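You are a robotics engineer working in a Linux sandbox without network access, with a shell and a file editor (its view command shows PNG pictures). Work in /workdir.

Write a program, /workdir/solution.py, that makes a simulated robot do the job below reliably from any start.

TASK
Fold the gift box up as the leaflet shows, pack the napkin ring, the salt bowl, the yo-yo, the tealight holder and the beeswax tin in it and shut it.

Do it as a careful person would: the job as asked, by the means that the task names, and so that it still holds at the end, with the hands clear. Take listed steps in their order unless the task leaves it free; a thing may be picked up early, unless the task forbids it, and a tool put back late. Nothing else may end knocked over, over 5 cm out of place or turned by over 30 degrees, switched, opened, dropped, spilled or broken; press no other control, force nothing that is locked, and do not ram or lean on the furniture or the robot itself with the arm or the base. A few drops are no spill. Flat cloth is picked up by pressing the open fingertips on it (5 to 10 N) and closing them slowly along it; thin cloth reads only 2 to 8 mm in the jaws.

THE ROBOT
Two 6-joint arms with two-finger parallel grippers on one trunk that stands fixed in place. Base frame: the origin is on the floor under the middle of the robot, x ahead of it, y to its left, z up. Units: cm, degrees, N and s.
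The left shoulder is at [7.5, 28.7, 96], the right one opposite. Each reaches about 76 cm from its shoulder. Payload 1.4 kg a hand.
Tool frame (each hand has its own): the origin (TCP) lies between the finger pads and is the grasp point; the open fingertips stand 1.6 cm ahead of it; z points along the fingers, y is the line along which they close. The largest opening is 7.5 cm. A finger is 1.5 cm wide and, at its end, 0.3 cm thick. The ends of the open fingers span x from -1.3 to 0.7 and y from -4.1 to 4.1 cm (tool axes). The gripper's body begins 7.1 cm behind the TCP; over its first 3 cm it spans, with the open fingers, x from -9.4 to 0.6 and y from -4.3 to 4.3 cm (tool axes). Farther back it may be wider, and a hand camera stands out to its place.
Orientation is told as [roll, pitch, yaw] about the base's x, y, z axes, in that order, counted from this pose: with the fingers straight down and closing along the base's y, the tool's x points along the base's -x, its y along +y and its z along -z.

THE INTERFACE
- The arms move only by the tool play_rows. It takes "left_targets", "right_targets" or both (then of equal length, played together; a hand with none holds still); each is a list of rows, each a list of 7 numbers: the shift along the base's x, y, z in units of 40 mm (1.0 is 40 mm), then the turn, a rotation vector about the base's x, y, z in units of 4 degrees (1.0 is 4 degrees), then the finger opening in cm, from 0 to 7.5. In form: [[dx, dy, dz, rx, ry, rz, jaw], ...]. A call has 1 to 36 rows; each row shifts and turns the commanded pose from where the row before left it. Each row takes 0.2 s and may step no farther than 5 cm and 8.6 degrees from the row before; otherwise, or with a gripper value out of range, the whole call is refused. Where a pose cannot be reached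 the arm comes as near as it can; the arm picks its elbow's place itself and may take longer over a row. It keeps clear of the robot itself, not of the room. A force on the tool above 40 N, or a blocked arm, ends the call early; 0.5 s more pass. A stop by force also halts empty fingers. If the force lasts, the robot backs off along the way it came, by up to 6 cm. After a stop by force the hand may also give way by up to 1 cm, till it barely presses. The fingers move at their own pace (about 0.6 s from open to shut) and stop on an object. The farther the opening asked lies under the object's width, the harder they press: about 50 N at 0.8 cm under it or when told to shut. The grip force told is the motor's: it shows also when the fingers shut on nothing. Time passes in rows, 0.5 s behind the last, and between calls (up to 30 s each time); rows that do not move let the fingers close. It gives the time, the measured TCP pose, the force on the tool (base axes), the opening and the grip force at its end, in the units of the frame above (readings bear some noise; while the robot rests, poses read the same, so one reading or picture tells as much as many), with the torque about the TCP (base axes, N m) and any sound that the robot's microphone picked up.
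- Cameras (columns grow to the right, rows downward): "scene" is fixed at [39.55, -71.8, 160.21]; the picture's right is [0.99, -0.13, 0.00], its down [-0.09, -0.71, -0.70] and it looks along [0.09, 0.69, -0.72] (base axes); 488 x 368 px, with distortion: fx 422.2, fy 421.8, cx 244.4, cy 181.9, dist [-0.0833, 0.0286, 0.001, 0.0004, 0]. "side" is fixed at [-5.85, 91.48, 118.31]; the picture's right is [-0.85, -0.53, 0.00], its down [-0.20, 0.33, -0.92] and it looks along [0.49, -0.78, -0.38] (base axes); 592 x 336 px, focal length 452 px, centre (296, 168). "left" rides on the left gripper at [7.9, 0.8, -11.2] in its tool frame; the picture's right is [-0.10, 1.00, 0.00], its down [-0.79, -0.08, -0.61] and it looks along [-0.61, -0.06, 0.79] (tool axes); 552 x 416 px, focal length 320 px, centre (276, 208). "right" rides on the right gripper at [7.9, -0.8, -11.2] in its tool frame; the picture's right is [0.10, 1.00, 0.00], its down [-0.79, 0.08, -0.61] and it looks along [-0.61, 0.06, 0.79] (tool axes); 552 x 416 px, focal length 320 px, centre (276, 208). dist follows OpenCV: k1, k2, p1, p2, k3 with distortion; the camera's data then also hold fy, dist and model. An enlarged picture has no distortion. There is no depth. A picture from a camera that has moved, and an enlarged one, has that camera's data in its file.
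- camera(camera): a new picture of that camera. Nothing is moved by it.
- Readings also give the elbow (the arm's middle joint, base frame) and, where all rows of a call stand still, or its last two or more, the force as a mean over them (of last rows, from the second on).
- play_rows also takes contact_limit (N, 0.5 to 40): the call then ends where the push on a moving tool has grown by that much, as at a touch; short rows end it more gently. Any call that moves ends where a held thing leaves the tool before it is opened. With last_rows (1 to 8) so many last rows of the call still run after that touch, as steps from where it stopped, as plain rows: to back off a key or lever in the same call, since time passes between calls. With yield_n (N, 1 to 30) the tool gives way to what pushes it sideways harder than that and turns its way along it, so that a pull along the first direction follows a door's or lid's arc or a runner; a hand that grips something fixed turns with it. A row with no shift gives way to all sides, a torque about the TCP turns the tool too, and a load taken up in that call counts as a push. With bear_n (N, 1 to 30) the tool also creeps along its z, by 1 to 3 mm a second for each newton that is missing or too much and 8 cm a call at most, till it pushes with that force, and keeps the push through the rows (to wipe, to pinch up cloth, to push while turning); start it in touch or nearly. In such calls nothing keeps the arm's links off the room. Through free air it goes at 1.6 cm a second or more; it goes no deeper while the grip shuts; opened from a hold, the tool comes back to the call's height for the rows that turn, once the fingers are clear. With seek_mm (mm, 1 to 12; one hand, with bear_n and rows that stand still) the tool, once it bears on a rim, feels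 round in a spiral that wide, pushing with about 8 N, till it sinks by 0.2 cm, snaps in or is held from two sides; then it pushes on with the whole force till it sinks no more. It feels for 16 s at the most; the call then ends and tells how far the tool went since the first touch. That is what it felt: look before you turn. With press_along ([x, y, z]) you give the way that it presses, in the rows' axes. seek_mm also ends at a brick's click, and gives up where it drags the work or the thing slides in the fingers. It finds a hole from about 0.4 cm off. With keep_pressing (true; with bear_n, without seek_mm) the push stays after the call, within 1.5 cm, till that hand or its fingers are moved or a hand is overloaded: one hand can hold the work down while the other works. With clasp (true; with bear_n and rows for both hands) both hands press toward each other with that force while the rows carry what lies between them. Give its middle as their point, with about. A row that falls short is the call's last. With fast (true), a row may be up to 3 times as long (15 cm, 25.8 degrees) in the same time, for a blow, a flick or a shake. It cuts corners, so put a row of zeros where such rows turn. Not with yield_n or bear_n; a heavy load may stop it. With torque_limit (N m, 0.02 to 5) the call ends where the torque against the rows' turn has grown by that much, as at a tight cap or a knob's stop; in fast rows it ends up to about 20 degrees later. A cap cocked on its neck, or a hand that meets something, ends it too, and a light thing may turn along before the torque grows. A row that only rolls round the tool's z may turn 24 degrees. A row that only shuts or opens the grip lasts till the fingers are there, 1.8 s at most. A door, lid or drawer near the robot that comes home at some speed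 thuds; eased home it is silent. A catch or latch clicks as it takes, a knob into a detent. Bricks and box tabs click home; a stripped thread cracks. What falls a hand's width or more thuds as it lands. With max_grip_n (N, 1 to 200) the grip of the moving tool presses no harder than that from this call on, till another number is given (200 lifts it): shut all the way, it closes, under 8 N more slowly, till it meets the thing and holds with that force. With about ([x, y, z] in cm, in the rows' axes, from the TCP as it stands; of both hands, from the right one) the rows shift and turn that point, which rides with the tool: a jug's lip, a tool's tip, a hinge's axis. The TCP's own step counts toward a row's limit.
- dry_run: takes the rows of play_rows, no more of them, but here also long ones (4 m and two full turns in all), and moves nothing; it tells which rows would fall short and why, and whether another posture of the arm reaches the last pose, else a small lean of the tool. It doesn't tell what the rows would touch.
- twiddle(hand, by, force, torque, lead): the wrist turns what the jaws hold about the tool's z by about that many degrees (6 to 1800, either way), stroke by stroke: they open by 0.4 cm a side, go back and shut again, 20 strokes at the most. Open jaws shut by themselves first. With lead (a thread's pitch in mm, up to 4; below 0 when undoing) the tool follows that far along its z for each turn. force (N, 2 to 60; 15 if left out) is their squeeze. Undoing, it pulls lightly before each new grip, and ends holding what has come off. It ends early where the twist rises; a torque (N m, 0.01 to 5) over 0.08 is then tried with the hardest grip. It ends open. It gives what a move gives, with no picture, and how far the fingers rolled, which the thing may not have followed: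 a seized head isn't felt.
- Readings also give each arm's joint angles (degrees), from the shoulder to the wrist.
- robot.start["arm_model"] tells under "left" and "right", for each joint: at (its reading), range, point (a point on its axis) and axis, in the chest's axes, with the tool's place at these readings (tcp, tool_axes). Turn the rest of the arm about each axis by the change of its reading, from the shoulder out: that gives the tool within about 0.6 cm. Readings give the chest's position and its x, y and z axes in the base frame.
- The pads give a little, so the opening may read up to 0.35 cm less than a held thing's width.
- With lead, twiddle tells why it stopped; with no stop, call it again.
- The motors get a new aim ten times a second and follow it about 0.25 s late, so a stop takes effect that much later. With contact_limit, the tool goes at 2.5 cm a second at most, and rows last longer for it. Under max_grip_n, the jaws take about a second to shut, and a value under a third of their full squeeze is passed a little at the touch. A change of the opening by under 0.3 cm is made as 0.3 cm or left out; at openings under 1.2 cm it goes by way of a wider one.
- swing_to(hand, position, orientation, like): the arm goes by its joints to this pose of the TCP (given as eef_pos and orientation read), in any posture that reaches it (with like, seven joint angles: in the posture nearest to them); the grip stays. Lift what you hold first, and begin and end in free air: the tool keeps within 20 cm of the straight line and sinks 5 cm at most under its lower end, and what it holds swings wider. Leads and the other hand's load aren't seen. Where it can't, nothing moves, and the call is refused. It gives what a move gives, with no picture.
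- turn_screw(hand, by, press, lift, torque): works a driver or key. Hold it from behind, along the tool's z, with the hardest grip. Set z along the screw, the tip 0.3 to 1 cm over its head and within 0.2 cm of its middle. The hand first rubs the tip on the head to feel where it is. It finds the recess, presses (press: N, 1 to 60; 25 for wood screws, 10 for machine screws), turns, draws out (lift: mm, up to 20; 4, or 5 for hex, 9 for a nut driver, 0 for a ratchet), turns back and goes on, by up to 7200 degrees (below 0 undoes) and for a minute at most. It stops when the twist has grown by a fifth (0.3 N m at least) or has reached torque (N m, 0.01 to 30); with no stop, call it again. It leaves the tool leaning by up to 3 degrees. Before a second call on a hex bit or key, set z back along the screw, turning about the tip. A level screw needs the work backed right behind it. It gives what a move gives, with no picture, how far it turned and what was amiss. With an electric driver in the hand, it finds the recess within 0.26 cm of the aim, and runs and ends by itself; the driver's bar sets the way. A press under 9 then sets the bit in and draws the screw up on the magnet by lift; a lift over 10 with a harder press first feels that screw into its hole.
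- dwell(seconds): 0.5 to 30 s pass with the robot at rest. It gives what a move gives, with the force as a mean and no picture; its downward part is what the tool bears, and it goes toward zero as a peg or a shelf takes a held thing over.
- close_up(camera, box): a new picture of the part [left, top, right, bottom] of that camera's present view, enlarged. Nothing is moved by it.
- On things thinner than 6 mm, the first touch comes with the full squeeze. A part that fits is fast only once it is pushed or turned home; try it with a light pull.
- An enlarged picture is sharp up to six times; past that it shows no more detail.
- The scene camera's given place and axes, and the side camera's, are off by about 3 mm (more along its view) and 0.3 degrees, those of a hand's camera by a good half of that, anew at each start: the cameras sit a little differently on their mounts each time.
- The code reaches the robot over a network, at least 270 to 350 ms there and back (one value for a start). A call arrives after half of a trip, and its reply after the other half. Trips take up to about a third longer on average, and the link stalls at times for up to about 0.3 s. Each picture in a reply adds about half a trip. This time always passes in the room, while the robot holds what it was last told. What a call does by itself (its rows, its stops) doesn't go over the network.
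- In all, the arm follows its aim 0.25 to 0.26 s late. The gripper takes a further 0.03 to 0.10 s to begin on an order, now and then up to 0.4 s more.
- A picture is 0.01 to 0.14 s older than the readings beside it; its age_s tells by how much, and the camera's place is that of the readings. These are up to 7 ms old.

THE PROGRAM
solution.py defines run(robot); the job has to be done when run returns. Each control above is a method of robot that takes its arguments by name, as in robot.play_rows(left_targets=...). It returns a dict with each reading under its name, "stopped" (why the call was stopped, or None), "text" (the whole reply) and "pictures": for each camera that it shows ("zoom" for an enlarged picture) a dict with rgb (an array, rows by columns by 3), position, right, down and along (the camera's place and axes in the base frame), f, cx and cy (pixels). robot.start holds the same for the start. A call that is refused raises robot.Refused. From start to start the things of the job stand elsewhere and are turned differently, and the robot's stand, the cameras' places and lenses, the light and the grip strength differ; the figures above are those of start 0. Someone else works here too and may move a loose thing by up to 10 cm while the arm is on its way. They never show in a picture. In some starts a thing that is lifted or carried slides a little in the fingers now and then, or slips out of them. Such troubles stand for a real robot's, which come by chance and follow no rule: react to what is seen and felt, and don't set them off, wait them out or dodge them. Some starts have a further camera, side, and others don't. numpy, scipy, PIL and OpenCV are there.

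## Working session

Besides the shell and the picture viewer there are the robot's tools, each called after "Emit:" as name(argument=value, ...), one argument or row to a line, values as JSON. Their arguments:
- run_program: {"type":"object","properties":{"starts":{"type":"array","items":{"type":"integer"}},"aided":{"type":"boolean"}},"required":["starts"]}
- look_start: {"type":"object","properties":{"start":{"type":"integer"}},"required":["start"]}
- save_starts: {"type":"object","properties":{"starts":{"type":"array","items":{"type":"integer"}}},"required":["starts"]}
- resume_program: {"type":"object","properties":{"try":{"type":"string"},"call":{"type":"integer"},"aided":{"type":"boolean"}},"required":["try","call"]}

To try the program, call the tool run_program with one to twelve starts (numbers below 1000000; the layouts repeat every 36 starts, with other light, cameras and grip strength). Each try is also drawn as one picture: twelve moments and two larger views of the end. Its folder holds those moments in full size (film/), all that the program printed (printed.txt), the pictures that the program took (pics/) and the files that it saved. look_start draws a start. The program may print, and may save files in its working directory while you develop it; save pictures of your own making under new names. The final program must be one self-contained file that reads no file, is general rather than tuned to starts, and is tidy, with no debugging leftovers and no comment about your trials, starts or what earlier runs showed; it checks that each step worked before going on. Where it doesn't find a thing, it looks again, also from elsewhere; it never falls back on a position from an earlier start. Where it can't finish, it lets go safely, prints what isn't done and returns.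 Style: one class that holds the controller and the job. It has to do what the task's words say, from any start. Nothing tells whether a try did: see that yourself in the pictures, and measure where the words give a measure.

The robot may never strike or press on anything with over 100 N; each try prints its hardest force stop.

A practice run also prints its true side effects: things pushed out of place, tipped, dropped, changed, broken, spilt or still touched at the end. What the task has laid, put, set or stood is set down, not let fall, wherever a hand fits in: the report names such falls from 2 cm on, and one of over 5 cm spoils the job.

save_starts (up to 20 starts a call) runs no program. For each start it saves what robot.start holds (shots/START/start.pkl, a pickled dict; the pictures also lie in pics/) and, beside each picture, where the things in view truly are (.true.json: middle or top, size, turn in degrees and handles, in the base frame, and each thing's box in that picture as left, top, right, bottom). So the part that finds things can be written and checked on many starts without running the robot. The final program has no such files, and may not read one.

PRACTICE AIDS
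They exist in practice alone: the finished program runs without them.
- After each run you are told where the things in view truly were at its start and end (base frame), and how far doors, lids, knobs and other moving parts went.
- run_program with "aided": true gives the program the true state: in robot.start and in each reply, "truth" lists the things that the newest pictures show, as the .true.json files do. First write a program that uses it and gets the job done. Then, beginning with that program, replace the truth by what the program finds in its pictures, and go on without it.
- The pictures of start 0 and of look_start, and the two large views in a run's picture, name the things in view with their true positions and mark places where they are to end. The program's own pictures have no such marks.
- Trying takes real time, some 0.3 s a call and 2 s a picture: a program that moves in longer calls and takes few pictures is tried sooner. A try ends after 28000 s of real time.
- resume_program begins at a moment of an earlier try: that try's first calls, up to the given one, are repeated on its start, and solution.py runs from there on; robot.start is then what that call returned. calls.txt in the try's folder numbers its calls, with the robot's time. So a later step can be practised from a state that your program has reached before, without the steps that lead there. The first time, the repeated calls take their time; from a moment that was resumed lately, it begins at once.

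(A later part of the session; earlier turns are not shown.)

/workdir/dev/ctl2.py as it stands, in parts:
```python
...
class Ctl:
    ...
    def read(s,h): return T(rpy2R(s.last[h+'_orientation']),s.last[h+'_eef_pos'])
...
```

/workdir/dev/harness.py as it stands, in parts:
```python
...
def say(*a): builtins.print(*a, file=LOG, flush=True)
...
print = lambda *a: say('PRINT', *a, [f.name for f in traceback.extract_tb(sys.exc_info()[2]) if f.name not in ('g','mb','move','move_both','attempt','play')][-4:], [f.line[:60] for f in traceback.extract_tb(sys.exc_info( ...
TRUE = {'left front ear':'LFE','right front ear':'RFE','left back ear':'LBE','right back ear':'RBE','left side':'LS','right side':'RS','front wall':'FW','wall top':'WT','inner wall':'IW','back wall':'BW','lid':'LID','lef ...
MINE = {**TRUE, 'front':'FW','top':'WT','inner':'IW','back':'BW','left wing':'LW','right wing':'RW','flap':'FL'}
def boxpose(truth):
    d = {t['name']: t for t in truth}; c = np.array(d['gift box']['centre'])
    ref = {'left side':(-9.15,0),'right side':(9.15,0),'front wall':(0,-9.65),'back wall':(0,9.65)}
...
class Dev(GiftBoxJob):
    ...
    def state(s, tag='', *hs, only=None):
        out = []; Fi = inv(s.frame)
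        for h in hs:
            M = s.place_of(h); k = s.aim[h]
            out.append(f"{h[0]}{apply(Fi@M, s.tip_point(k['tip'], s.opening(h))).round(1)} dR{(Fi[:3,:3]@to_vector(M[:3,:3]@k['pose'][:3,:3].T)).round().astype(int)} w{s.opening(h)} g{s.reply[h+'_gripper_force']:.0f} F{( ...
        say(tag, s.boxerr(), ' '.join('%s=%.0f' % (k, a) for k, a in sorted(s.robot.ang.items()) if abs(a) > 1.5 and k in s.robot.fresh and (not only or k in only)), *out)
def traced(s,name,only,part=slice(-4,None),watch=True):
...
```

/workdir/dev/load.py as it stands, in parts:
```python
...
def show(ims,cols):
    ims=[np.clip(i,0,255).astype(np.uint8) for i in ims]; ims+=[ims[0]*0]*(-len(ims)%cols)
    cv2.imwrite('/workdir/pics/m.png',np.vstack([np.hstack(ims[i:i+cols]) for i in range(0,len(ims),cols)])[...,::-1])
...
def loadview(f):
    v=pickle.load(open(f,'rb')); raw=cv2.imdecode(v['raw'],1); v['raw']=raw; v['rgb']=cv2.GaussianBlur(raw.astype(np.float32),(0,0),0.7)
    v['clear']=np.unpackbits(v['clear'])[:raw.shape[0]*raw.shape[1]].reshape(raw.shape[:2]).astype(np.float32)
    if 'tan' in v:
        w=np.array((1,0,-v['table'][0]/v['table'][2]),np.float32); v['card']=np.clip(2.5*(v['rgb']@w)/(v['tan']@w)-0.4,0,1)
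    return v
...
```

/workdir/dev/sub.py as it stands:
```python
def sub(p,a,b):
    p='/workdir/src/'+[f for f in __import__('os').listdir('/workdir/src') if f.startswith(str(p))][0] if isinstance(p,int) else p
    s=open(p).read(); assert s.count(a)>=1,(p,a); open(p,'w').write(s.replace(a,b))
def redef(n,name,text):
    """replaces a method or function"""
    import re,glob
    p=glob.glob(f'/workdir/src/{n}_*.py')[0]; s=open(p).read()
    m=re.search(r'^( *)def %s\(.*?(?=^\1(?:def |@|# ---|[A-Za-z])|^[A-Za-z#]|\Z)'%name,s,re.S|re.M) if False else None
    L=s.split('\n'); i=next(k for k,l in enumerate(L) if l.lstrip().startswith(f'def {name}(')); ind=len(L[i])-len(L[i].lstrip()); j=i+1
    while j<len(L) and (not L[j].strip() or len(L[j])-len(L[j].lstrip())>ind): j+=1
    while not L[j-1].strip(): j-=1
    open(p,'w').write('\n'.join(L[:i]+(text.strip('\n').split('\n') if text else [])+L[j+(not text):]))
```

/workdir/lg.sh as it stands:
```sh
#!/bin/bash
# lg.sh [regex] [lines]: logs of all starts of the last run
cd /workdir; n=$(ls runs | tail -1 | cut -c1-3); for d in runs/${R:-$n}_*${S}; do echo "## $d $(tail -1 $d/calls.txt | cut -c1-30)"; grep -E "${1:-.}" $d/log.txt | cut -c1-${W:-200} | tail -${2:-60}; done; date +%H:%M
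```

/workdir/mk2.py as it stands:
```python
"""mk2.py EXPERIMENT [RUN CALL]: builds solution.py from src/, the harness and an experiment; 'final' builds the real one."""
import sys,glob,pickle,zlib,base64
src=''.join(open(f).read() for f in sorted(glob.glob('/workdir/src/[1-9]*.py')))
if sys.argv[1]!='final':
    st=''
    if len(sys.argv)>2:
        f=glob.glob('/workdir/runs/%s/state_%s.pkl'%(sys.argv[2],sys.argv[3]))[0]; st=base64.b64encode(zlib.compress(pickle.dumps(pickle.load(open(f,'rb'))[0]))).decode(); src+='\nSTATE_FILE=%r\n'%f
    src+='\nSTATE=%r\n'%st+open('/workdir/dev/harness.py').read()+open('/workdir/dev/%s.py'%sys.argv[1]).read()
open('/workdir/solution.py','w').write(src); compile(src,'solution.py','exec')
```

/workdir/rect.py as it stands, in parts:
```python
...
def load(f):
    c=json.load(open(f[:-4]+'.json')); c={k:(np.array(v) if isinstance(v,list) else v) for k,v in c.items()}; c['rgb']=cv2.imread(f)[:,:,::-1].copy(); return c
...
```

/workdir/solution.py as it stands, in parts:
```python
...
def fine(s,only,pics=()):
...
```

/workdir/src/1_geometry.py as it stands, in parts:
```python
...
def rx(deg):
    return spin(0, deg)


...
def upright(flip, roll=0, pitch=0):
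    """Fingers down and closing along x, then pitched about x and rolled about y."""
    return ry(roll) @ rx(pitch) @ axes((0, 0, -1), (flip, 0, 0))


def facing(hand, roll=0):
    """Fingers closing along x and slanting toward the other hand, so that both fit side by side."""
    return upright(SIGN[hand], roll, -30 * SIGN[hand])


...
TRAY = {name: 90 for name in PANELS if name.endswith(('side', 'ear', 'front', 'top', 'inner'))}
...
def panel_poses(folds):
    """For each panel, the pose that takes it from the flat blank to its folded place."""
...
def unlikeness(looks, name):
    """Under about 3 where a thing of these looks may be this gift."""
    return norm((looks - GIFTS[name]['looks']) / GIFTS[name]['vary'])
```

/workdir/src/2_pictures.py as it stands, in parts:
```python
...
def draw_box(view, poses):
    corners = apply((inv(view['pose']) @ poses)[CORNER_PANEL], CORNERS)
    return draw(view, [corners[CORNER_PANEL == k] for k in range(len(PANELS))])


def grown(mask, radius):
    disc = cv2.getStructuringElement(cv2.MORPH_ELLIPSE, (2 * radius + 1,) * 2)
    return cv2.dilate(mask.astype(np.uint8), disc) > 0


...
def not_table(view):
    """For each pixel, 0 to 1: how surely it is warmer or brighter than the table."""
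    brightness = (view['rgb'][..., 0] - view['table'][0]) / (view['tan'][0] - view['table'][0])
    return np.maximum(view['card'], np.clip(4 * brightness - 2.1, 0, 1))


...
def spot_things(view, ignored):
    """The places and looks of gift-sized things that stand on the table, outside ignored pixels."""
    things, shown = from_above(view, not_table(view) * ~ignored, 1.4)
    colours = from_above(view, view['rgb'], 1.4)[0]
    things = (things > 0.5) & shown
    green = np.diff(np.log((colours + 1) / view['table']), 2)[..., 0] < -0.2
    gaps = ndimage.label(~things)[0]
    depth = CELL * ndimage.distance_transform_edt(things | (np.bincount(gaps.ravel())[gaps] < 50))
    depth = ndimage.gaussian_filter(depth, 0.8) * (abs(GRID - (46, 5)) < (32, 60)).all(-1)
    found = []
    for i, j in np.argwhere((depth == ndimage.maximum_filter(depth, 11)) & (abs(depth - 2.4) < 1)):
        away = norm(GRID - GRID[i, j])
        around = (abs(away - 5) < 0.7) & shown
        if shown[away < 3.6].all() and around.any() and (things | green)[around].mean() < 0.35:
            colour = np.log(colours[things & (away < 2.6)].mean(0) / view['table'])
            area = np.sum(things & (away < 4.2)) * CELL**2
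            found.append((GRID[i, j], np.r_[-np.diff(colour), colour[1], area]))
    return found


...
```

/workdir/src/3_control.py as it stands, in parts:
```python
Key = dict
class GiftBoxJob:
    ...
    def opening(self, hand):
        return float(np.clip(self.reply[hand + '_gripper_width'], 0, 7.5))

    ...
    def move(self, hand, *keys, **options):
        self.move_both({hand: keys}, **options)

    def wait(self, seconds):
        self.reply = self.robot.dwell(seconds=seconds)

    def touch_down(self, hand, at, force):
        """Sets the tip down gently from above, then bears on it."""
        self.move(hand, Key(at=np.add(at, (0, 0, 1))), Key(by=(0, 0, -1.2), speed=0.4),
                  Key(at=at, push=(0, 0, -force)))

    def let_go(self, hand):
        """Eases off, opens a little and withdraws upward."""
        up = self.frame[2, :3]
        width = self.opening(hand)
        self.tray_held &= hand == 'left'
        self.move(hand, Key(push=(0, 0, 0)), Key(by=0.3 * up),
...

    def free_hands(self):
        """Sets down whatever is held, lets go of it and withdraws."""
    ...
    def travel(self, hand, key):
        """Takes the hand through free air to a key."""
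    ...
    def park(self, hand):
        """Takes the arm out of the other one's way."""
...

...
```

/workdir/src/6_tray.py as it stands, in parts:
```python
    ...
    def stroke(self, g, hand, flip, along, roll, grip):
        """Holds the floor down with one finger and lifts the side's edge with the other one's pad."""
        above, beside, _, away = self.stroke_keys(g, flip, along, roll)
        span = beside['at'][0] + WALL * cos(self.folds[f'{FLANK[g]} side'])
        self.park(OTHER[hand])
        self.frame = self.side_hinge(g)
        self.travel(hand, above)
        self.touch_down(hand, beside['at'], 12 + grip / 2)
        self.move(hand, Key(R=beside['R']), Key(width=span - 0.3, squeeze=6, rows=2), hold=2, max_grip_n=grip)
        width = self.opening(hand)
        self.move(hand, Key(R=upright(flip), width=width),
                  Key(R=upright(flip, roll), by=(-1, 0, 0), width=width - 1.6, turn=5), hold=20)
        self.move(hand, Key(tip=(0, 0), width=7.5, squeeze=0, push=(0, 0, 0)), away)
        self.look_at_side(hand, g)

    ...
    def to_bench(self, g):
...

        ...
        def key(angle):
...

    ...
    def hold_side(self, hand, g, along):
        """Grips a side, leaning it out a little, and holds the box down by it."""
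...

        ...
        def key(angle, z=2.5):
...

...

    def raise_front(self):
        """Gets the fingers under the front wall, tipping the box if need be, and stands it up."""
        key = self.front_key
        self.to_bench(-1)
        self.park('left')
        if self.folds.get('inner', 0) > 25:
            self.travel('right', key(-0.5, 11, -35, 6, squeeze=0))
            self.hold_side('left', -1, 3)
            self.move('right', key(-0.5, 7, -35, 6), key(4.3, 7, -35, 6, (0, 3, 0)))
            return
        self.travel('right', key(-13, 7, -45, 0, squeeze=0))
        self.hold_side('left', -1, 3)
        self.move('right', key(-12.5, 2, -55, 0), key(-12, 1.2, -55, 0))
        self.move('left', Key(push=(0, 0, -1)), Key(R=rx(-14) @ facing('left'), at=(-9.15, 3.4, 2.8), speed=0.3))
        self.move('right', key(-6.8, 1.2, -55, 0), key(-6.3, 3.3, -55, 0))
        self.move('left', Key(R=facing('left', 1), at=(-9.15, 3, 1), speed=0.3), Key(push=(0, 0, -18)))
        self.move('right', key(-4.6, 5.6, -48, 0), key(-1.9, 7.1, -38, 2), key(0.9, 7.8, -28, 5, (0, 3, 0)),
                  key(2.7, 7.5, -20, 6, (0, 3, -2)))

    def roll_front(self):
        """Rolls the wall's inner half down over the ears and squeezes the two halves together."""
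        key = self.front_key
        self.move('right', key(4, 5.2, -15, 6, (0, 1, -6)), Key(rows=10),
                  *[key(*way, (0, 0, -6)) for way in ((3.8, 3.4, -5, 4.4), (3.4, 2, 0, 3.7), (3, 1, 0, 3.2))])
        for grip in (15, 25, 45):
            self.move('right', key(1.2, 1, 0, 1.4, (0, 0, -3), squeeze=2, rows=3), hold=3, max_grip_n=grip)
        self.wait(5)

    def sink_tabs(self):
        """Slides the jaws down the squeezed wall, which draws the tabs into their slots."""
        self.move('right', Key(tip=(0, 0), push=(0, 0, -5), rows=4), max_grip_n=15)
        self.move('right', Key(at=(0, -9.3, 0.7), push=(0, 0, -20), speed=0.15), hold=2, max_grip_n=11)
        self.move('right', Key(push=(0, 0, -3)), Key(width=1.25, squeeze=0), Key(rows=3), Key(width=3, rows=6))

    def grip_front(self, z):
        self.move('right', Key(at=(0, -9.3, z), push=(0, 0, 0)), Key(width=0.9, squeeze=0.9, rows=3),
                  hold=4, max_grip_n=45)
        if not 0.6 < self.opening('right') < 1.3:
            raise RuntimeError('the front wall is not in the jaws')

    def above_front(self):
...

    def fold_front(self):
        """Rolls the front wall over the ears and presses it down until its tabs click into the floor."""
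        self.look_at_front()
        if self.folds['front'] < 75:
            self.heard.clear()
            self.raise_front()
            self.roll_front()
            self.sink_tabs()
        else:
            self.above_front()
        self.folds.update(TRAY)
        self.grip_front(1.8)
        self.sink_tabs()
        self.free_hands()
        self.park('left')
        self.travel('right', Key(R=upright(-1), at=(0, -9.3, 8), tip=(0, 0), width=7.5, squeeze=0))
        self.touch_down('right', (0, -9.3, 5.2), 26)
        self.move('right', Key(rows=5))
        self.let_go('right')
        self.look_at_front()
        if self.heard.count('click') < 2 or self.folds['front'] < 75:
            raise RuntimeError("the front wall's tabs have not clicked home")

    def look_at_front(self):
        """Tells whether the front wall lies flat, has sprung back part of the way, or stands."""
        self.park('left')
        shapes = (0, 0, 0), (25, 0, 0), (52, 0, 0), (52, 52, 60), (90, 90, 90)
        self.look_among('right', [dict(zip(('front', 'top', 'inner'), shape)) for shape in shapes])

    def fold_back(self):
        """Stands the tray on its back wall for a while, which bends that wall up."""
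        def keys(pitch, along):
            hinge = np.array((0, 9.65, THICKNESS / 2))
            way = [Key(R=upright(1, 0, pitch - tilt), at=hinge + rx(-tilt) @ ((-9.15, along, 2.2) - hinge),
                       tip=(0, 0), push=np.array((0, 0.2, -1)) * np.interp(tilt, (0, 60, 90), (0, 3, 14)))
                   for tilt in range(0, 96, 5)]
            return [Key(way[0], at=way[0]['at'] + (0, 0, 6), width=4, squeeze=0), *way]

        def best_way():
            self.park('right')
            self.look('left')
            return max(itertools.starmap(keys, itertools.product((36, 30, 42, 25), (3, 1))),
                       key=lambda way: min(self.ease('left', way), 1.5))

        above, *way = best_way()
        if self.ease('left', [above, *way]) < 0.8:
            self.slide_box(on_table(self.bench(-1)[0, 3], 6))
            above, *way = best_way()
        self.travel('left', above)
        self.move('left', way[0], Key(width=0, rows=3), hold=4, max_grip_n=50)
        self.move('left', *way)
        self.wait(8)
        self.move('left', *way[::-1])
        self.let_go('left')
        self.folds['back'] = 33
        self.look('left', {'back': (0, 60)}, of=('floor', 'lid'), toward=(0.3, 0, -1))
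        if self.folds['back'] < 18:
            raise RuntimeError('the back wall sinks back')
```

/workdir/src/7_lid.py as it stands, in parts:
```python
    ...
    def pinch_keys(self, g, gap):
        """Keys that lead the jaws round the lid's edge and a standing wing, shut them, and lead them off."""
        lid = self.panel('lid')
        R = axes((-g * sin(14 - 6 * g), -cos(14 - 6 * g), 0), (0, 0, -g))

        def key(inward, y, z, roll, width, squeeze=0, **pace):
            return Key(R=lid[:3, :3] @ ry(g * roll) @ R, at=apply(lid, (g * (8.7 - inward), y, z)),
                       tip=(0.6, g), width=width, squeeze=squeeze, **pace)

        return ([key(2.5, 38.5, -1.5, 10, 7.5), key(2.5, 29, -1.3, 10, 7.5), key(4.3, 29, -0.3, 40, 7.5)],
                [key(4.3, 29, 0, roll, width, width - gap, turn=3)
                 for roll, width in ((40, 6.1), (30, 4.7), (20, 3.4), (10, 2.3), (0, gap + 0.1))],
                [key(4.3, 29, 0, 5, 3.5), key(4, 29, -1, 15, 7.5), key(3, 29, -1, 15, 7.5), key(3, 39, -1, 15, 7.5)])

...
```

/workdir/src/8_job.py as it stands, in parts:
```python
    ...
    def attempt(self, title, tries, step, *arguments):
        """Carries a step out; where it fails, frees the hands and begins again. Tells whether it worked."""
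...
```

View /workdir/pics/m.png

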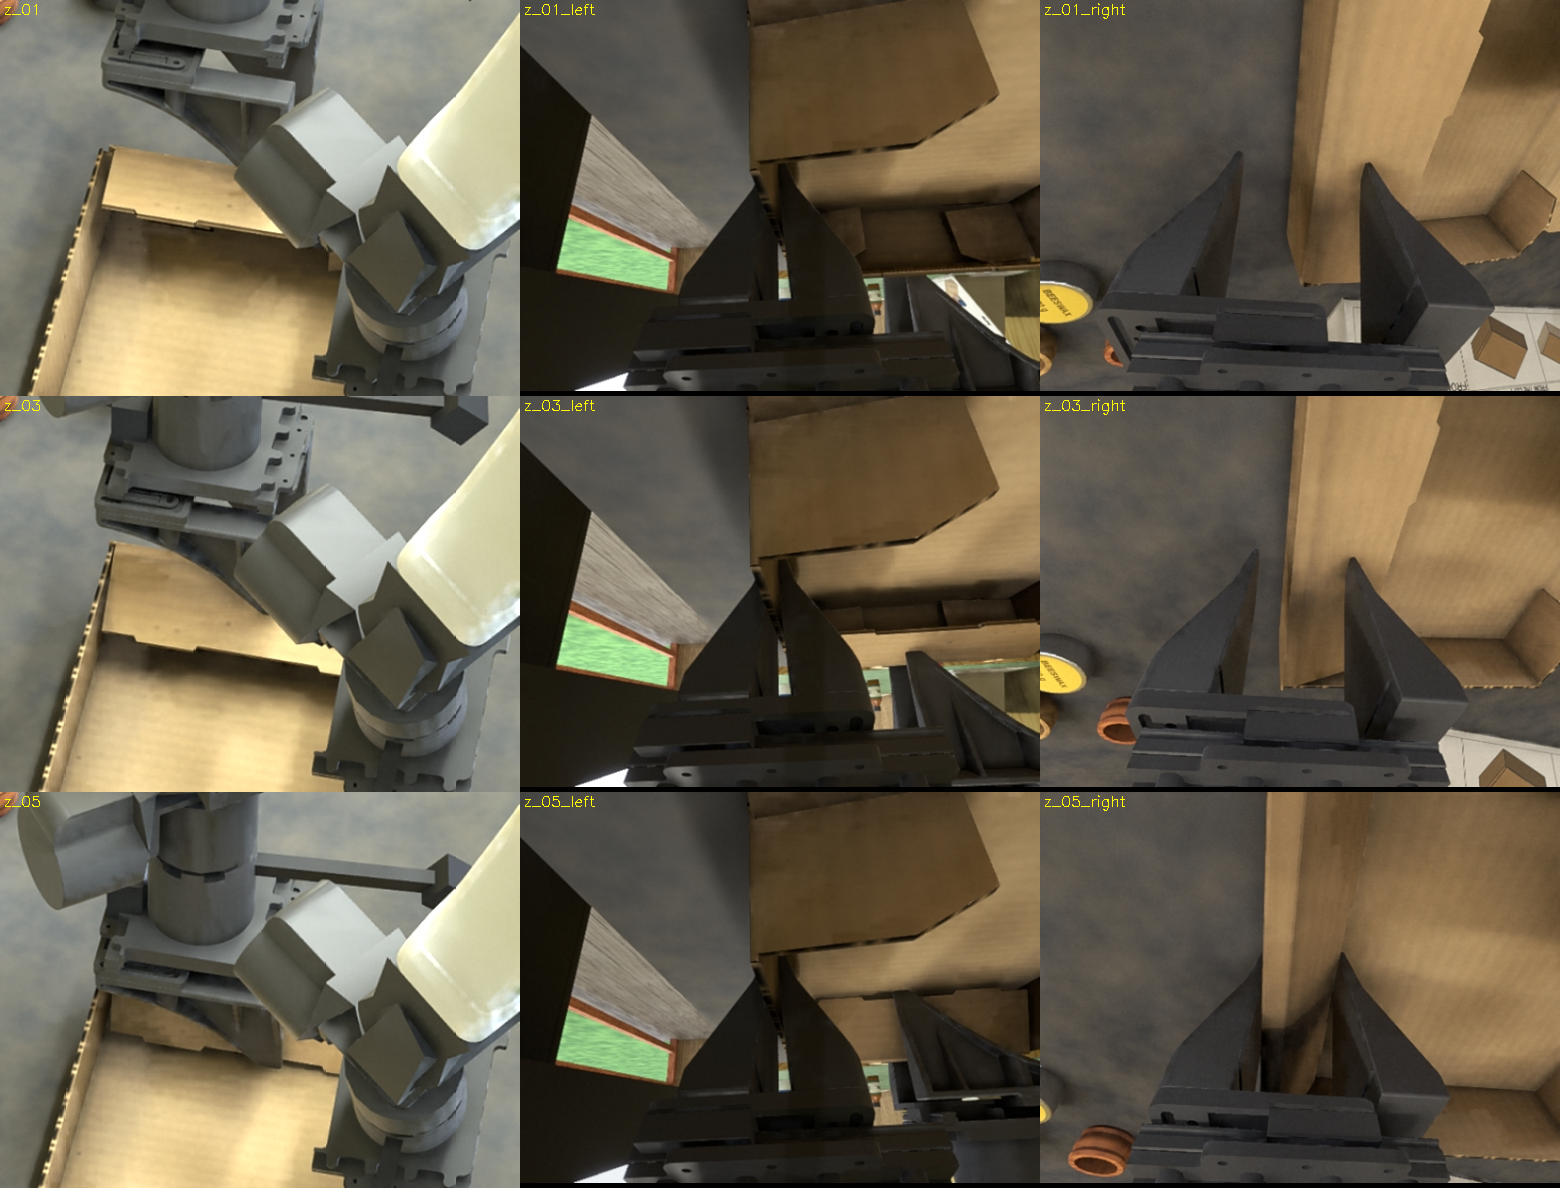

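```bash
cd /workdir; cat > /tmp/e.py <<'E'
exec(open('/workdir/dev/sub.py').read())
sub(6,"""        self.move('right', key(-4.6, 5.6, -48, 0), key(-1.9, 7.1, -38, 2), key(0.9, 7.8, -28, 5, (0, 3, 0)),
                  key(2.7, 7.5, -20, 6, (0, 3, -2)))""","""        self.move('right', key(-6.2, 6.1, -52, 0), key(-4.4, 7.6, -46, 0), key(-1.9, 8.6, -38, 2),
                  key(1.2, 8.7, -28, 5, (0, 3, 0)), key(2.9, 7.7, -20, 6, (0, 2, -3)))""")
sub(6,"key(4, 5.2, -15, 6, (0, 1, -6)), Key(rows=10),","key(3.8, 5.4, -15, 6, (0, 0, -6)), Key(rows=10),")
E
python3 /tmp/e.py; sed -n '1,/^    s.move_both=mb/p' dev/g3.py >> dev/harness.py; cat > dev/g3.py <<'E'
def experiment(robot):
    s=Dev(robot); only=('FW','WT','IW','RS','LFE','RFE')
    s.look_at_front(); h=s.hold_side
    def hs(*a): h(*a); fine(s,only)
    s.hold_side=hs; s.raise_front()
    s.roll_front(); del s.move_both; fine(s,('WT','IW'))
    for z in (2.6,2.6):
        s.move('right', Key(tip=(0,0),push=(0, 0, 0),width=1.3, squeeze=0,rows=4))
        s.grip_front(z)
        s.move('right', Key(push=(0, 0, -5), rows=4), max_grip_n=14)
        s.move('right', Key(push=(0, 0, -20)), *[Key(at=(0, -9.3, k), rows=6) for k in np.linspace(z,0.5,6)[1:]], max_grip_n=14)
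        s.move('right', Key(push=(0, 0, -3)))
    s.move('right', Key(width=1.25, squeeze=0,rows=3), Key(width=3, rows=6))
E
python3 mk2.py g3 094_start2 332
```

```text
(no output)
```

Emit:
resume_program(
  try="094_start2",
  call=332,
  aided=true,
)

```text
start 2: the program ran to its end; ended at 1207 s after 55 calls; force stops 0; side effects: gift box is still touched; gift box left side is still touched; picture: runs/097_start2/film.png
truly, at the start (base frame, cm): gift box middle [37.4, 25.1, 74.1], turned 39.0 degrees; napkin ring middle [34.9, -2.9, 75.2], turned -60.0 degrees; gift box inside top [37.3, 25.2, 74.3], turned 39.0 degrees; salt bowl middle [31.3, -24.8, 75.2], turned -178.0 degrees; yo-yo middle [59.8, -5.6, 75.2], turned 168.0 degrees; tealight holder middle [50.6, -7.8, 75.2], turned 174.0 degrees; beeswax tin middle [51.3, -18.3, 75.0], turned 7.0 degrees; gift box left side middle [28.4, 17.7, 74.1], turned to 0.0 degrees (shut 90.0, open 0.0); gift box left front ear middle [36.2, 8.3, 74.1], turned to -0.0 degrees (shut 90.0, open 0.0); gift box front wall middle [45.1, 15.7, 74.1], turned to -0.0 degrees (shut 90.0, open 0.0); gift box wall top middle [46.9, 13.5, 74.1], turned to -0.0 degrees (shut 90.0, open 0.0); gift box inner wall middle [48.6, 11.4, 74.1], turned to -0.0 degrees (shut 90.0, open 0.0); gift box left back ear middle [20.8, 27.1, 74.1], turned to 0.0 degrees (shut 90.0, open 0.0); gift box back wall middle [29.8, 34.5, 74.1], turned to -0.0 degrees (shut 90.0, open 0.0); gift box right side middle [46.4, 32.4, 74.1], turned to 0.0 degrees (shut 90.0, open 0.0); gift box right front ear middle [54.2, 22.9, 74.1], turned to -0.0 degrees (shut 90.0, open 0.0)
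truly, at the end (base frame, cm): gift box middle [38.3, 8.0, 74.1], turned 2.0 degrees; napkin ring middle [59.1, -14.6, 75.2], turned -90.0 degrees; gift box inside top [38.3, 8.2, 74.3], turned 2.0 degrees; salt bowl middle [58.1, -23.3, 75.2], turned -178.0 degrees; yo-yo middle [51.8, -29.7, 75.2], turned 137.0 degrees; tealight holder middle [45.0, -24.6, 75.2], turned 150.0 degrees; beeswax tin middle [51.3, -18.3, 75.0], turned 7.0 degrees; gift box front wall middle [38.7, -1.7, 76.6], turned to 89.5 degrees (shut 90.0, open 0.0); gift box inner wall middle [38.6, -1.0, 76.8], turned to 98.8 degrees (shut 90.0, open 0.0); gift box wall top middle [38.6, -1.3, 79.1], turned to 80.2 degrees (shut 90.0, open 0.0); gift box left side middle [29.2, 7.7, 76.6], turned to 90.2 degrees (shut 90.0, open 0.0); gift box left front ear middle [32.4, -1.5, 76.6], turned to 89.6 degrees (shut 90.0, open 0.0); gift box right front ear middle [44.9, -1.1, 76.7], turned to 89.6 degrees (shut 90.0, open 0.0); gift box left back ear middle [31.6, 17.3, 76.6], turned to 86.7 degrees (shut 90.0, open 0.0); gift box back wall middle [38.0, 20.1, 74.1], turned to 0.0 degrees (shut 90.0, open 0.0); gift box right side middle [47.5, 8.3, 76.6], turned to 88.8 degrees (shut 90.0, open 0.0)
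truly, parts that move: gift box left side turns from 90 (shut) to 0 (open) degrees: 0 at the start, 0 to 91.9 on the way, 90.2 at the end; gift box left front ear turns from 90 (shut) to 0 (open) degrees: -0 at the start, -0 to 94.4 on the way, 89.6 at the end; gift box front wall turns from 90 (shut) to 0 (open) degrees: -0 at the start, -0 to 90.7 on the way, 89.5 at the end; gift box wall top turns from 90 (shut) to 0 (open) degrees: -0 at the start, -0 to 97.6 on the way, 80.2 at the end; gift box inner wall turns from 90 (shut) to 0 (open) degrees: -0 at the start, -0 to 109 on the way, 98.8 at the end; gift box left back ear turns from 90 (shut) to 0 (open) degrees: 0 at the start, 0 to 86.9 on the way, 86.7 at the end; gift box back wall turns from 90 (shut) to 0 (open) degrees: -0 at the start, -0.1 to 9.9 on the way, 0 at the end; gift box right side turns from 90 (shut) to 0 (open) degrees: 0 at the start, 0 to 91.4 on the way, 88.8 at the end
```

```bash
cd /workdir; ./lg.sh . 70 | sed 's/err[^ ]* //; s/dR\[[^]]*\] //'
```

```text
## runs/097_start2 387 1207.1 s play_rows
 look 337 r 1.00 (38.0,8.4,1) 
 k1 LFE=89 RFE=87 r[ -0.  -22.1   2. ] w0.0 g26 F[-1  1  1]
 k2 LFE=89 RFE=87 r[ -0.1 -21.7   1.2] w0.0 g26 F[-1  0  1]
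 k3 LFE=89 RFE=87 l[-9.1  3.1  1. ] w0.22 g53 F[-2  1  0]
 k4 LFE=89 RFE=87 l[-9.2  3.8  2.6] w0.22 g52 F[-2 -1  2]
 k5 LFE=89 RFE=87 r[ -0.  -16.5   1.2] w0.0 g26 F[ 0 -1 -1]
 k6 LFE=89 RFE=87 r[ -0.1 -16.    3.2] w0.0 g26 F[ 1 -1 -1]
 k7 FW=24 IW=7 LFE=89 RFE=87 WT=8 l[-8.9  2.6  1.2] w0.22 g53 F[-1  2  1]
 k8 FW=25 IW=6 LFE=89 RFE=87 WT=8 l[-9.2  3.2  0.8] w0.22 g53 F[ 0  0 18]
 k9 FW=34 IW=6 LFE=89 RFE=87 WT=7 r[ -0.  -16.3   5.4] w0.0 g26 F[-3 -1 -1]
 k10 FW=49 IW=6 LFE=89 RFE=87 WT=7 r[ -0.  -14.8   6.8] w0.0 g26 F[-1 -3 -1]
 k11 FW=70 IW=6 LFE=89 RFE=87 WT=7 r[  0.1 -12.2   8.1] w2.0 g0 F[ 0 -1 -1]
 k12 FW=91 IW=10 LFE=91 RFE=91 RS=81 WT=13 r[-0.  -8.5  9. ] w5.0 g0 F[-2 -3  0]
 k13 FW=91 IW=13 LFE=94 RFE=95 RS=81 WT=39 r[-0.  -6.7  7.9] w5.99 g0 F[-2 -3  3]
 k14 FW=91 IW=14 LFE=93 RFE=98 RS=88 WT=82 r[ 0.  -5.8  5. ] w5.99 g1 F[0 0 5]
 k15 FW=90 IW=12 LFE=92 RFE=98 RS=89 WT=84 r[ 0.  -5.8  5. ] w5.99 g1 F[-1  0  4]
 k16 FW=89 IW=24 LFE=90 RFE=92 RS=91 WT=97 r[ 0.  -6.   3.4] w4.44 g0 F[-1  0  5]
 k17 FW=89 IW=49 LFE=90 RFE=91 RS=91 WT=98 r[ 0.1 -6.5  1.5] w3.48 g1 F[-3 -1  4]
 k18 FW=88 IW=53 LFE=90 RFE=90 RS=91 WT=97 r[ 0.2 -6.7  0.4] w3.29 g5 F[3 2 6]
 k19 FW=89 IW=63 LFE=90 RFE=90 RS=91 WT=96 r[ 0.2 -7.5  0.5] w2.55 g13 F[1 2 2]
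 k20 FW=89 IW=100 LFE=90 RFE=90 RS=88 WT=72 r[ 0.1 -8.4  0.5] w1.52 g15 F[-1 -2  0]
 k21 FW=90 IW=109 LFE=90 RFE=90 RS=88 WT=71 r[ 0.1 -9.   0.5] w0.85 g40 F[ 0 -1  1]
 k1 IW=108 WT=70 r[ 0.1 -9.2  0.9] w1.33 g0 F[2 1 1]
 k2 IW=108 WT=70 r[ 0.1 -9.5  2.5] w1.33 g0 F[-1  0  0]
 k3 IW=109 WT=71 r[ 0.1 -9.5  2.5] w0.85 g39 F[-2 -3  0]
 k4 IW=109 WT=71 r[ 0.1 -9.5  2.4] w0.89 g18 F[3 2 6]
   > 368 heard: click, click
 k5 IW=100 WT=80 r[ 0.1 -9.5  2.1] w0.93 g16 F[ 0  0 18]
 k6 IW=100 WT=80 r[ 0.1 -9.5  1.3] w0.93 g14 F[ 0  0 16]
 k7 IW=100 WT=80 r[ 0.1 -9.6  0.7] w0.93 g14 F[ 0  0 16]
 k8 IW=100 WT=80 r[ 0.1 -9.6  0.3] w0.93 g14 F[-1  1 18]
 k9 IW=100 WT=80 r[ 0.1 -9.5  0.3] w0.93 g14 F[-1 -1 19]
 k10 IW=100 WT=80 r[ 0.1 -9.5  0.3] w0.93 g14 F[-1 -2 22]
 k11 IW=100 WT=80 r[ 0.2 -9.4  0.6] w0.93 g13 F[4 2 0]
 k12 IW=99 WT=80 r[ 0.2 -9.3  0.8] w1.29 g0 F[0 1 0]
 k13 IW=99 WT=80 r[ 0.1 -9.4  2.4] w1.29 g0 F[ 0 -1  0]
 k14 IW=100 WT=80 r[ 0.2 -9.5  2.5] w0.89 g39 F[-4 -2  0]
 k15 IW=100 WT=80 r[ 0.2 -9.5  2.4] w0.93 g18 F[1 1 5]
 k16 IW=100 WT=80 r[ 0.1 -9.6  2.1] w0.93 g16 F[-2  0 18]
 k17 IW=100 WT=80 r[ 0.1 -9.5  1.8] w0.93 g16 F[ 0 -1 18]
 k18 IW=100 WT=80 r[ 0.2 -9.6  1.3] w0.93 g16 F[ 0  0 18]
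 k19 IW=100 WT=80 r[ 0.  -9.5  0.8] w0.93 g16 F[-2  0 18]
 k20 IW=100 WT=80 r[ 0.  -9.4  0.3] w0.93 g16 F[-2 -1 18]
 k21 IW=100 WT=80 r[ 0.  -9.4  0.3] w0.93 g15 F[ 1  0 20]
 k22 IW=100 WT=80 r[ 0.2 -9.5  0.6] w0.89 g15 F[4 1 2]
 k23 IW=99 WT=80 r[ 0.1 -9.3  0.5] w1.04 g2 F[1 1 2]
 k24 IW=99 WT=80 r[ 0.1 -9.5  0.5] w2.7 g0 F[1 1 3]
00:44
```

```bash
cd /workdir; cat > /tmp/t1.py <<'E'
exec(open('/workdir/dev/load.py').read())
fs=sorted(glob.glob('runs/094_start34/view_1[23]?.pkl')); print(fs)
ims=[]
for f in fs[1:3]:
    v=loadview(f); ign=grown(draw_box(v, v['box'] @ panel_poses(v['folds'])), 4)
    print([(xy,l.round(2),round(unlikeness(l,'napkin ring'),1)) for xy,l in spot_things(v,ign)])
    ims+=[v['raw'],np.dstack([not_table(v)*255*~ign,v['clear']*100,ign*200])]
show(ims,2)
E
python3 /tmp/t1.py
```

```text
['runs/094_start34/view_120.pkl', 'runs/094_start34/view_123.pkl', 'runs/094_start34/view_128.pkl', 'runs/094_start34/view_132.pkl', 'runs/094_start34/view_135.pkl', 'runs/094_start34/view_138.pkl']
[]
[]
```

View /workdir/pics/m.png

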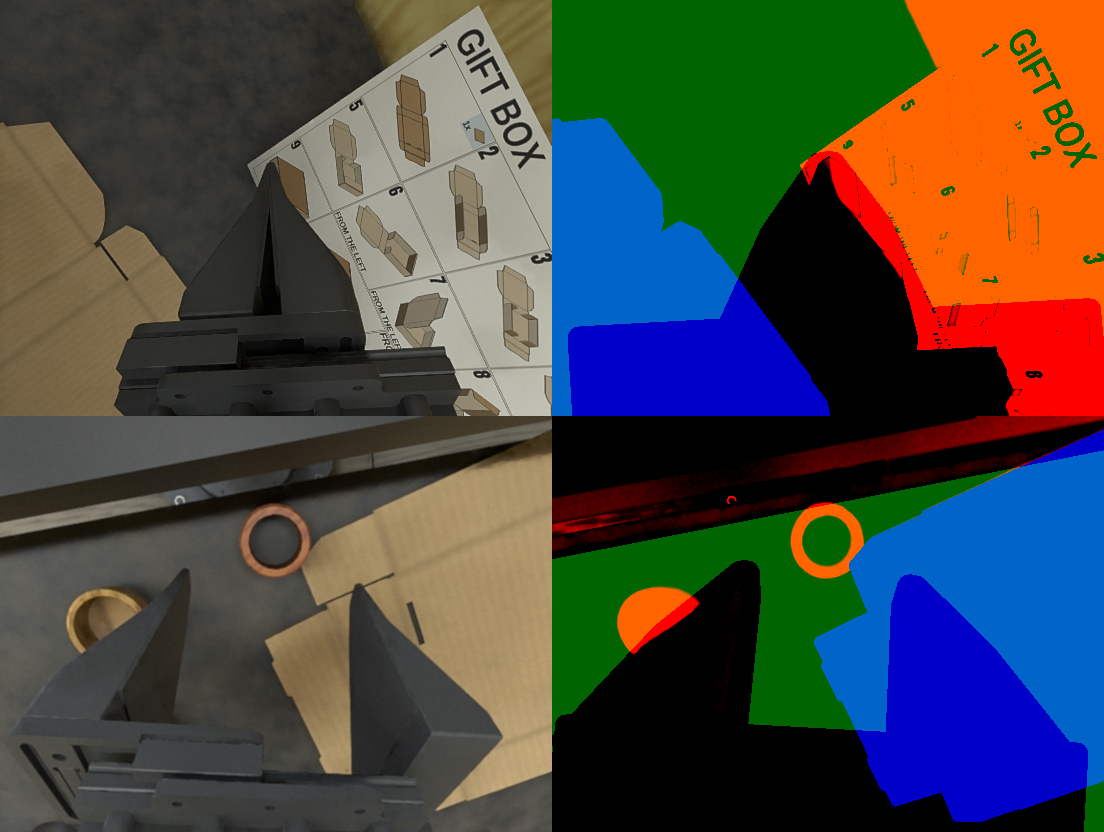

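```bash
cd /workdir; for s in 10 20 21 35; do echo "## $s"; awk '/== folding the back wall/{f=1} f{print} /== folding the right wing/{f=0}' runs/094_start$s/log.txt | sed 's/([-0-9.,]*) //; s/BW=[^ ]* //' | cut -c1-70; done; for s in 13 20 28 35; do echo "## $s";  grep -B3 -A1 'force on the tool passed.*the comm' runs/094_start$s/log.txt | cut -c1-90; done
```

```text
## 10
== folding the back wall call 389 t 1304 cpu 39
 look 393 r 1.00 err-1.0,-0.3,-0.1 
 look 401 l 0.99 err-0.7,-0.2,-0.2 LW=1/0
 look 410 l 1.00 err-0.6,-0.1,-0.1 LW=83/82
   > 414 stopped in row 6 (left hand): the held thing left the tool; t
 look 421 l 1.00 err-0.5,-0.3,-0.2 LW=94/95
fold_wing -1 120w4.3F2 160w1.7F1 95w7.5F2
== folding the left wing call 421 t 1426 cpu 43
 look 428 l 0.95 err-0.8,-0.1,-0.3 RW=4/0
 look 437 l 0.99 err-0.7,-0.1,-0.5 RW=81/82
 look 446 l 1.00 err-0.6,-0.0,-0.4 RW=83/82
 look 455 l 0.88 err-0.8,-0.2,-0.4 RW=83/82
 look 464 l 0.89 err-0.7,-0.4,-0.2 RW=82/82
 look 473 l 0.89 err-0.8,-0.4,-0.7 RW=82/82
fold_wing 1 ?w5.0F1 82w7.5F0 109w4.3F1
PRINT Trouble in folding the right wing: the right wing springs back [
 look 486 l 1.00 err-0.7,-0.2,-0.5 
 look 490 r 0.99 err-0.8,0.0,-0.1 
 look 497 l 0.99 err-0.8,-0.3,-0.4 RW=82/82
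 look 506 l 0.78!LS 0.78!LS err-0.6,-0.7,-0.3 RW=81/82
 look 515 l 0.80 err-0.6,-0.8,-0.4 RW=80/82
 look 524 l 0.74 err-0.5,-1.5,-0.8 RW=85/86
   > 527 stopped in row 9 (left hand): the held thing left the tool; t
 look 534 l 0.76 err-0.5,-1.6,-0.9 RW=87/88
   > 537 stopped in row 2 (left hand): the held thing left the tool; t
   > 539 stopped in row 9 (left hand): the held thing left the tool; t
 look 546 l 0.95 err-0.6,-0.1,-0.2 RW=96/97
fold_wing 1 119w2.9F2 162w0.9F2 97w7.5F3
== folding the right wing call 546 t 1899 cpu 59
## 20
== folding the back wall call 439 t 1440 cpu 47
 look 443 r 1.00 err-0.6,0.2,0.3 
 look 451 l 0.93 err0.1,-0.1,0.8 LW=-4/0
 look 460 l 0.89 err0.4,-0.4,-0.0 LW=76/82
 look 469 l 0.91 err0.3,-0.0,0.9 LW=88/82
   > 472 stopped in row 7 (left hand): the held thing left the tool; t
 look 479 l 1.00 err0.0,0.1,0.1 LW=101/96
fold_wing -1 119w4.3F4 160w1.7F1 96w7.5F3
== folding the left wing call 479 t 1581 cpu 52
 look 486 l 0.93 err-0.2,0.2,0.5 RW=4/0
 look 495 l 0.90 err-0.1,0.1,0.3 RW=84/82
 look 504 l 0.93 err-0.2,0.3,0.2 RW=83/82
 look 513 l 0.81 err-0.2,0.1,0.1 RW=80/82
 look 522 l 0.91 err-0.1,0.2,0.2 RW=83/82
 look 531 l 0.89 err0.0,-0.5,-0.3 RW=82/82
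fold_wing 1 ?w5.0F1 82w7.5F1 109w4.3F0
PRINT Trouble in folding the right wing: the right wing springs back [
 look 544 l 0.99 err-0.2,0.2,0.3 
 look 548 r 0.98 err-0.6,0.4,0.1 
 look 555 l 0.92 err-0.2,0.1,0.4 RW=83/82
 look 564 l 1.00 err-0.1,0.2,-0.0 RW=83/82
 look 573 l 0.95 err0.0,0.1,0.8 RW=82/82
   > 576 stopped in row 9 (left hand): the held thing left the tool; t
 look 583 l 0.90 err0.1,-0.3,1.0 RW=91/91
fold_wing 1 113w4.3F5 152w1.7F3 91w7.5F3
== folding the right wing call 583 t 1959 cpu 66
## 21
== folding the back wall call 426 t 1422 cpu 41
 look 431 r 1.00 err0.1,-0.1,-0.1 
 look 438 l 1.00 err0.1,-0.4,0.1 LW=2/0
 look 448 l 0.99 err0.3,-0.4,0.2 LW=82/82
 look 459 l 0.93 err0.3,-0.5,-0.6 LW=86/94
 look 470 l 0.97 err0.3,-0.5,-0.3 LW=92/98
fold_wing -1 139w3.1F2 164w1.4F2 98w7.5F1
== folding the left wing call 470 t 1610 cpu 47
 look 476 l 0.91 err-0.0,-0.3,0.6 RW=5/0
 look 485 l 0.97 err0.1,-0.2,-0.3 RW=81/81
 look 494 l 0.92 err-0.0,0.5,0.5 RW=79/81
   > 497 stopped in row 6 (left hand): the held thing left the tool; t
 look 504 l 0.88 err0.1,-0.1,-0.5 RW=94/95
fold_wing 1 128w4.0F2 160w1.7F0 95w7.5F2
== folding the right wing call 504 t 1736 cpu 52
## 35
== folding the back wall call 435 t 1345 cpu 43
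 look 440 r 1.00 err-0.4,0.1,0.3 
 look 448 l 0.99 err-0.4,-0.2,-0.3 LS=92/91
slide_box 91/?w7.0F1
 look 456 l 0.97 err-0.5,-0.2,-0.2 LW=2/1
 look 465 l 0.99 err-0.4,-0.2,0.3 LW=82/82
 look 475 l 0.98 err-0.2,-0.3,-0.2 LW=96/95
fold_wing -1 1w7.0F1 ?w0.2F2 1w7.0F3
== folding the left wing call 475 t 1499 cpu 49
 look 482 l 0.99 err-0.4,-0.1,0.3 RW=1/0
 look 491 l 0.97 err-0.4,-0.0,-0.3 RW=81/81
 look 500 l 0.97 err-0.4,0.2,-0.3 RW=83/81
 look 509 l 0.83 err-0.5,-0.1,-0.3 RW=82/81
   > 512 stopped in row 9 (left hand): the held thing left the tool; t
 look 519 l 0.94 err-0.3,-0.1,-0.2 RW=91/91
fold_wing 1 109w4.4F5 152w1.7F2 91w7.5F2
== folding the right wing call 519 t 1661 cpu 55
## 13
stroke -1 left 1 0 30 11 3w0.0F1 3w0.0F2
 look 205 l 1.00 (37.1,20.1,30) err-0.1,-0.3,-0.1 LS=18/18
stroke -1 left 1 0 30 14 18w0.0F2 18w0.0F2
   > 209 stopped in row 15 (left hand): the force on the tool passed its limit at 40 N (th
stroke -1 left 1 0 38 11 18w7.5F20 18w6.8F20
## 20
== making room call 171 t 419 cpu 18
 look 181 l 1.00 (48.4,21.7,3) err-0.3,0.1,0.4 LS=16/15
stroke -1 left -1 0 30 14 15w0.0F1 15w0.0F2
   > 185 stopped in row 10 (left hand): the force on the tool passed its limit at 40 N (th
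stroke -1 left -1 0 30 11 15w7.5F18 16w6.8F18
## 28
stroke -1 left -1 0 30 11 3w0.0F1 3w0.0F1
 look 210 l 1.00 (39.7,18.7,-29) err-1.3,-0.2,1.0 LS=18/17
stroke -1 left -1 0 30 14 17w0.0F0 17w0.0F0
   > 214 stopped in row 11 (left hand): the force on the tool passed its limit at 40 N (th
stroke -1 left -1 0 30 11 17w7.5F18 17w6.8F19
## 35
stroke -1 left -1 0 30 14 3w0.0F0 3w0.0F0
 look 197 l 0.93 (47.4,17.7,-8) err-0.4,-0.3,0.1 LS=18/17
stroke -1 left -1 0 30 18 17w0.0F4 17w0.0F1
   > 201 stopped in row 10 (left hand): the force on the tool passed its limit at 40 N (th
stroke -1 left -1 0 30 11 17w7.5F17 18w6.8F18
```

```bash
cd /workdir; cat > /tmp/e.py <<'E'
exec(open('/workdir/dev/sub.py').read())
redef(6,'raise_front','''
    def raise_front(self):
        """Tips the box to get the fingers under the front wall, and stands that wall up.

        The inner finger leads its far end; the outer one catches a wall that is curled already.
        """
        key = self.front_key
        self.to_bench(-1)
        self.park('left')
        self.travel('right', key(-13, 7, -45, 0, squeeze=0))
        self.hold_side('left', -1, 3)
        self.move('right', key(-12.5, 2, -55, 0), key(-12, 1.2, -55, 0))
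        self.move('left', Key(push=(0, 0, -1)), Key(R=rx(-14) @ facing('left'), at=(-9.15, 3.4, 2.8), speed=0.3))
        self.move('right', key(-6.8, 1.2, -55, 0), key(-6.3, 3.3, -55, 0))
        self.move('left', Key(R=facing('left', 1), at=(-9.15, 3, 1), speed=0.3), Key(push=(0, 0, -18)))
        self.move('right', key(-6.2, 6.1, -52, 0), key(-4.4, 7.6, -50, 3), key(-1.9, 8.6, -50, 6),
                  key(1.2, 8.7, -48, 6, (0, 3, 0)), key(2.9, 7.7, -42, 5.4, (0, 2, -2)))
''')
redef(6,'roll_front','''
    def roll_front(self):
        """Rolls the wall's inner half down over the ears and squeezes the two halves together."""
        key = self.front_key
        self.move('right', key(3.4, 6.5, -32, 4.4, (0, 1, -4)), key(3.7, 5.3, -20, 4.3, (0, 0, -6)), Key(rows=6),
                  key(3.7, 3.4, -5, 4.1, (0, 0, -6)), key(3.2, 2, 0, 3.5, (0, 0, -5)), key(2.8, 1.2, 0, 3, (0, 0, -3)))
        for grip in (15, 25, 45, 200):
            self.move('right', key(1.2, 1.1, 0, 1.4, (0, 0, -2), squeeze=2, rows=3), hold=4, max_grip_n=grip)
        self.wait(5)
        if not 0.6 < self.opening('right') < 2:
            raise RuntimeError("the front wall doesn't roll over")
''')
redef(6,'sink_tabs','''
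    def sink_tabs(self, grip):
        """Slides the jaws down the squeezed wall, which draws the tabs into their slots."""
        self.move('right', Key(tip=(0, 0), push=(0, 0, 0), width=self.opening('right') + 0.45, squeeze=0, rows=4))
        self.grip_front(2.6)
        self.move('right', Key(push=(0, 0, -5), rows=4), max_grip_n=grip)
        self.move('right', Key(push=(0, 0, -1.4 * grip)), Key(at=(0, -9.3, 0.8), speed=0.1), Key(push=(0, 0, -3)),
                  max_grip_n=grip)
''')
sub(6,"hold=4, max_grip_n=45)\n        if not 0.6 < self.opening('right') < 1.3","hold=4, max_grip_n=50)\n        if not 0.6 < self.opening('right') < 1.3")
redef(6,'fold_front','''
    def fold_front(self):
        """Rolls the front wall over the ears and presses it down until its tabs click into the floor."""
        self.look_at_front()
        if self.folds['front'] < 75:
            self.heard.clear()
            self.raise_front()
            self.folds.update(front=52, top=52, inner=60)
            self.roll_front()
        else:
            self.above_front()
        for grip in (14, 17, 19, 17):
            self.sink_tabs(grip)
            if self.heard.count('click') >= 2:
                break
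        self.folds.update(TRAY)
        self.move('right', Key(width=1.25, squeeze=0, rows=3), Key(width=3, rows=6))
        self.free_hands()
        self.park('left')
        self.travel('right', Key(R=upright(-1), at=(0, -9.3, 8), tip=(0, 0), width=7.5, squeeze=0))
        self.touch_down('right', (0, -9.3, 5.2), 26)
        self.move('right', Key(rows=15))
        self.let_go('right')
        self.look_at_front()
        if self.heard.count('click') < 2 or self.folds['front'] < 75:
            raise RuntimeError("the front wall's tabs have not clicked home")
''')
sub(6,"shapes = (0, 0, 0), (25, 0, 0), (52, 0, 0), (52, 52, 60), (90, 90, 90)","shapes = (0, 0, 0), (25, 0, 0), (52, 10, 10), (52, 52, 20), (52, 52, 60), (90, 90, 90)")
sub(6,"by=(-1, 0, 0), width=width - 1.6, turn=5), hold=20)","by=(-1, 0, 0), width=width - 1.6, push=(0, 0, -grip - 2), turn=5), hold=20)")
sub(7,"key(2.5, 29, -1.3, 10, 7.5), key(4.3, 29, -0.3, 40, 7.5)],","key(2.5, 29, -1.3, 10, 7.5), key(4.7, 29, -0.1, 45, 7.5)],")
sub(7,"""[key(4.3, 29, 0, roll, width, width - gap, turn=3)
                 for roll, width in ((40, 6.1), (30, 4.7), (20, 3.4), (10, 2.3), (0, gap + 0.1))],
                [key(4.3, 29, 0, 5, 3.5)""","""[key(4.8, 29, 0, roll, width, width - gap, turn=3)
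                 for roll, width in ((45, 6.6), (32, 5.1), (20, 3.6), (8, 2.2), (-3, gap + 0.1))],
                [key(4.6, 29, 0, 5, 3.5)""")
sub(2,"if shown[away < 3.6].all() and","if shown[away < 2.4].all() and shown[away < 3.6].mean() > 0.85 and")
E
python3 /tmp/e.py; python3 /tmp/t1.py; cat > dev/g3.py <<'E'
def experiment(robot):
    s=Dev(robot); only=('FW','WT','IW','RS','LFE','RFE'); fw=lambda *a:['FW','WT','IW']
    traced(s,'raise_front',fw,slice(-2,None)); traced(s,'roll_front',fw,slice(None)); traced(s,'sink_tabs',fw)
    for i in range(2):
        s.look_at_front(); say(s.folds['front'],s.folds['top'],s.folds['inner']); s.raise_front(); s.folds.update(front=52, top=52, inner=60)
        s.roll_front()
        s.move('right',Key(width=7.5,squeeze=0,tip=(0,0),push=(0,0,0),rows=2)); s.free_hands(); s.wait(20); s.state('released',only=only)
        if s.robot.ang['FW']>80: break
    s.attempt('front',3,s.fold_front); s.state('end',only=only)
E
python3 mk2.py g3 094_start2 332
```

```text
['runs/094_start34/view_120.pkl', 'runs/094_start34/view_123.pkl', 'runs/094_start34/view_128.pkl', 'runs/094_start34/view_132.pkl', 'runs/094_start34/view_135.pkl', 'runs/094_start34/view_138.pkl']
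[]
[(array([19.5,  2.5]), array([0.36, 0.26, 0.13, 9.25]), np.float64(2.3))]
```

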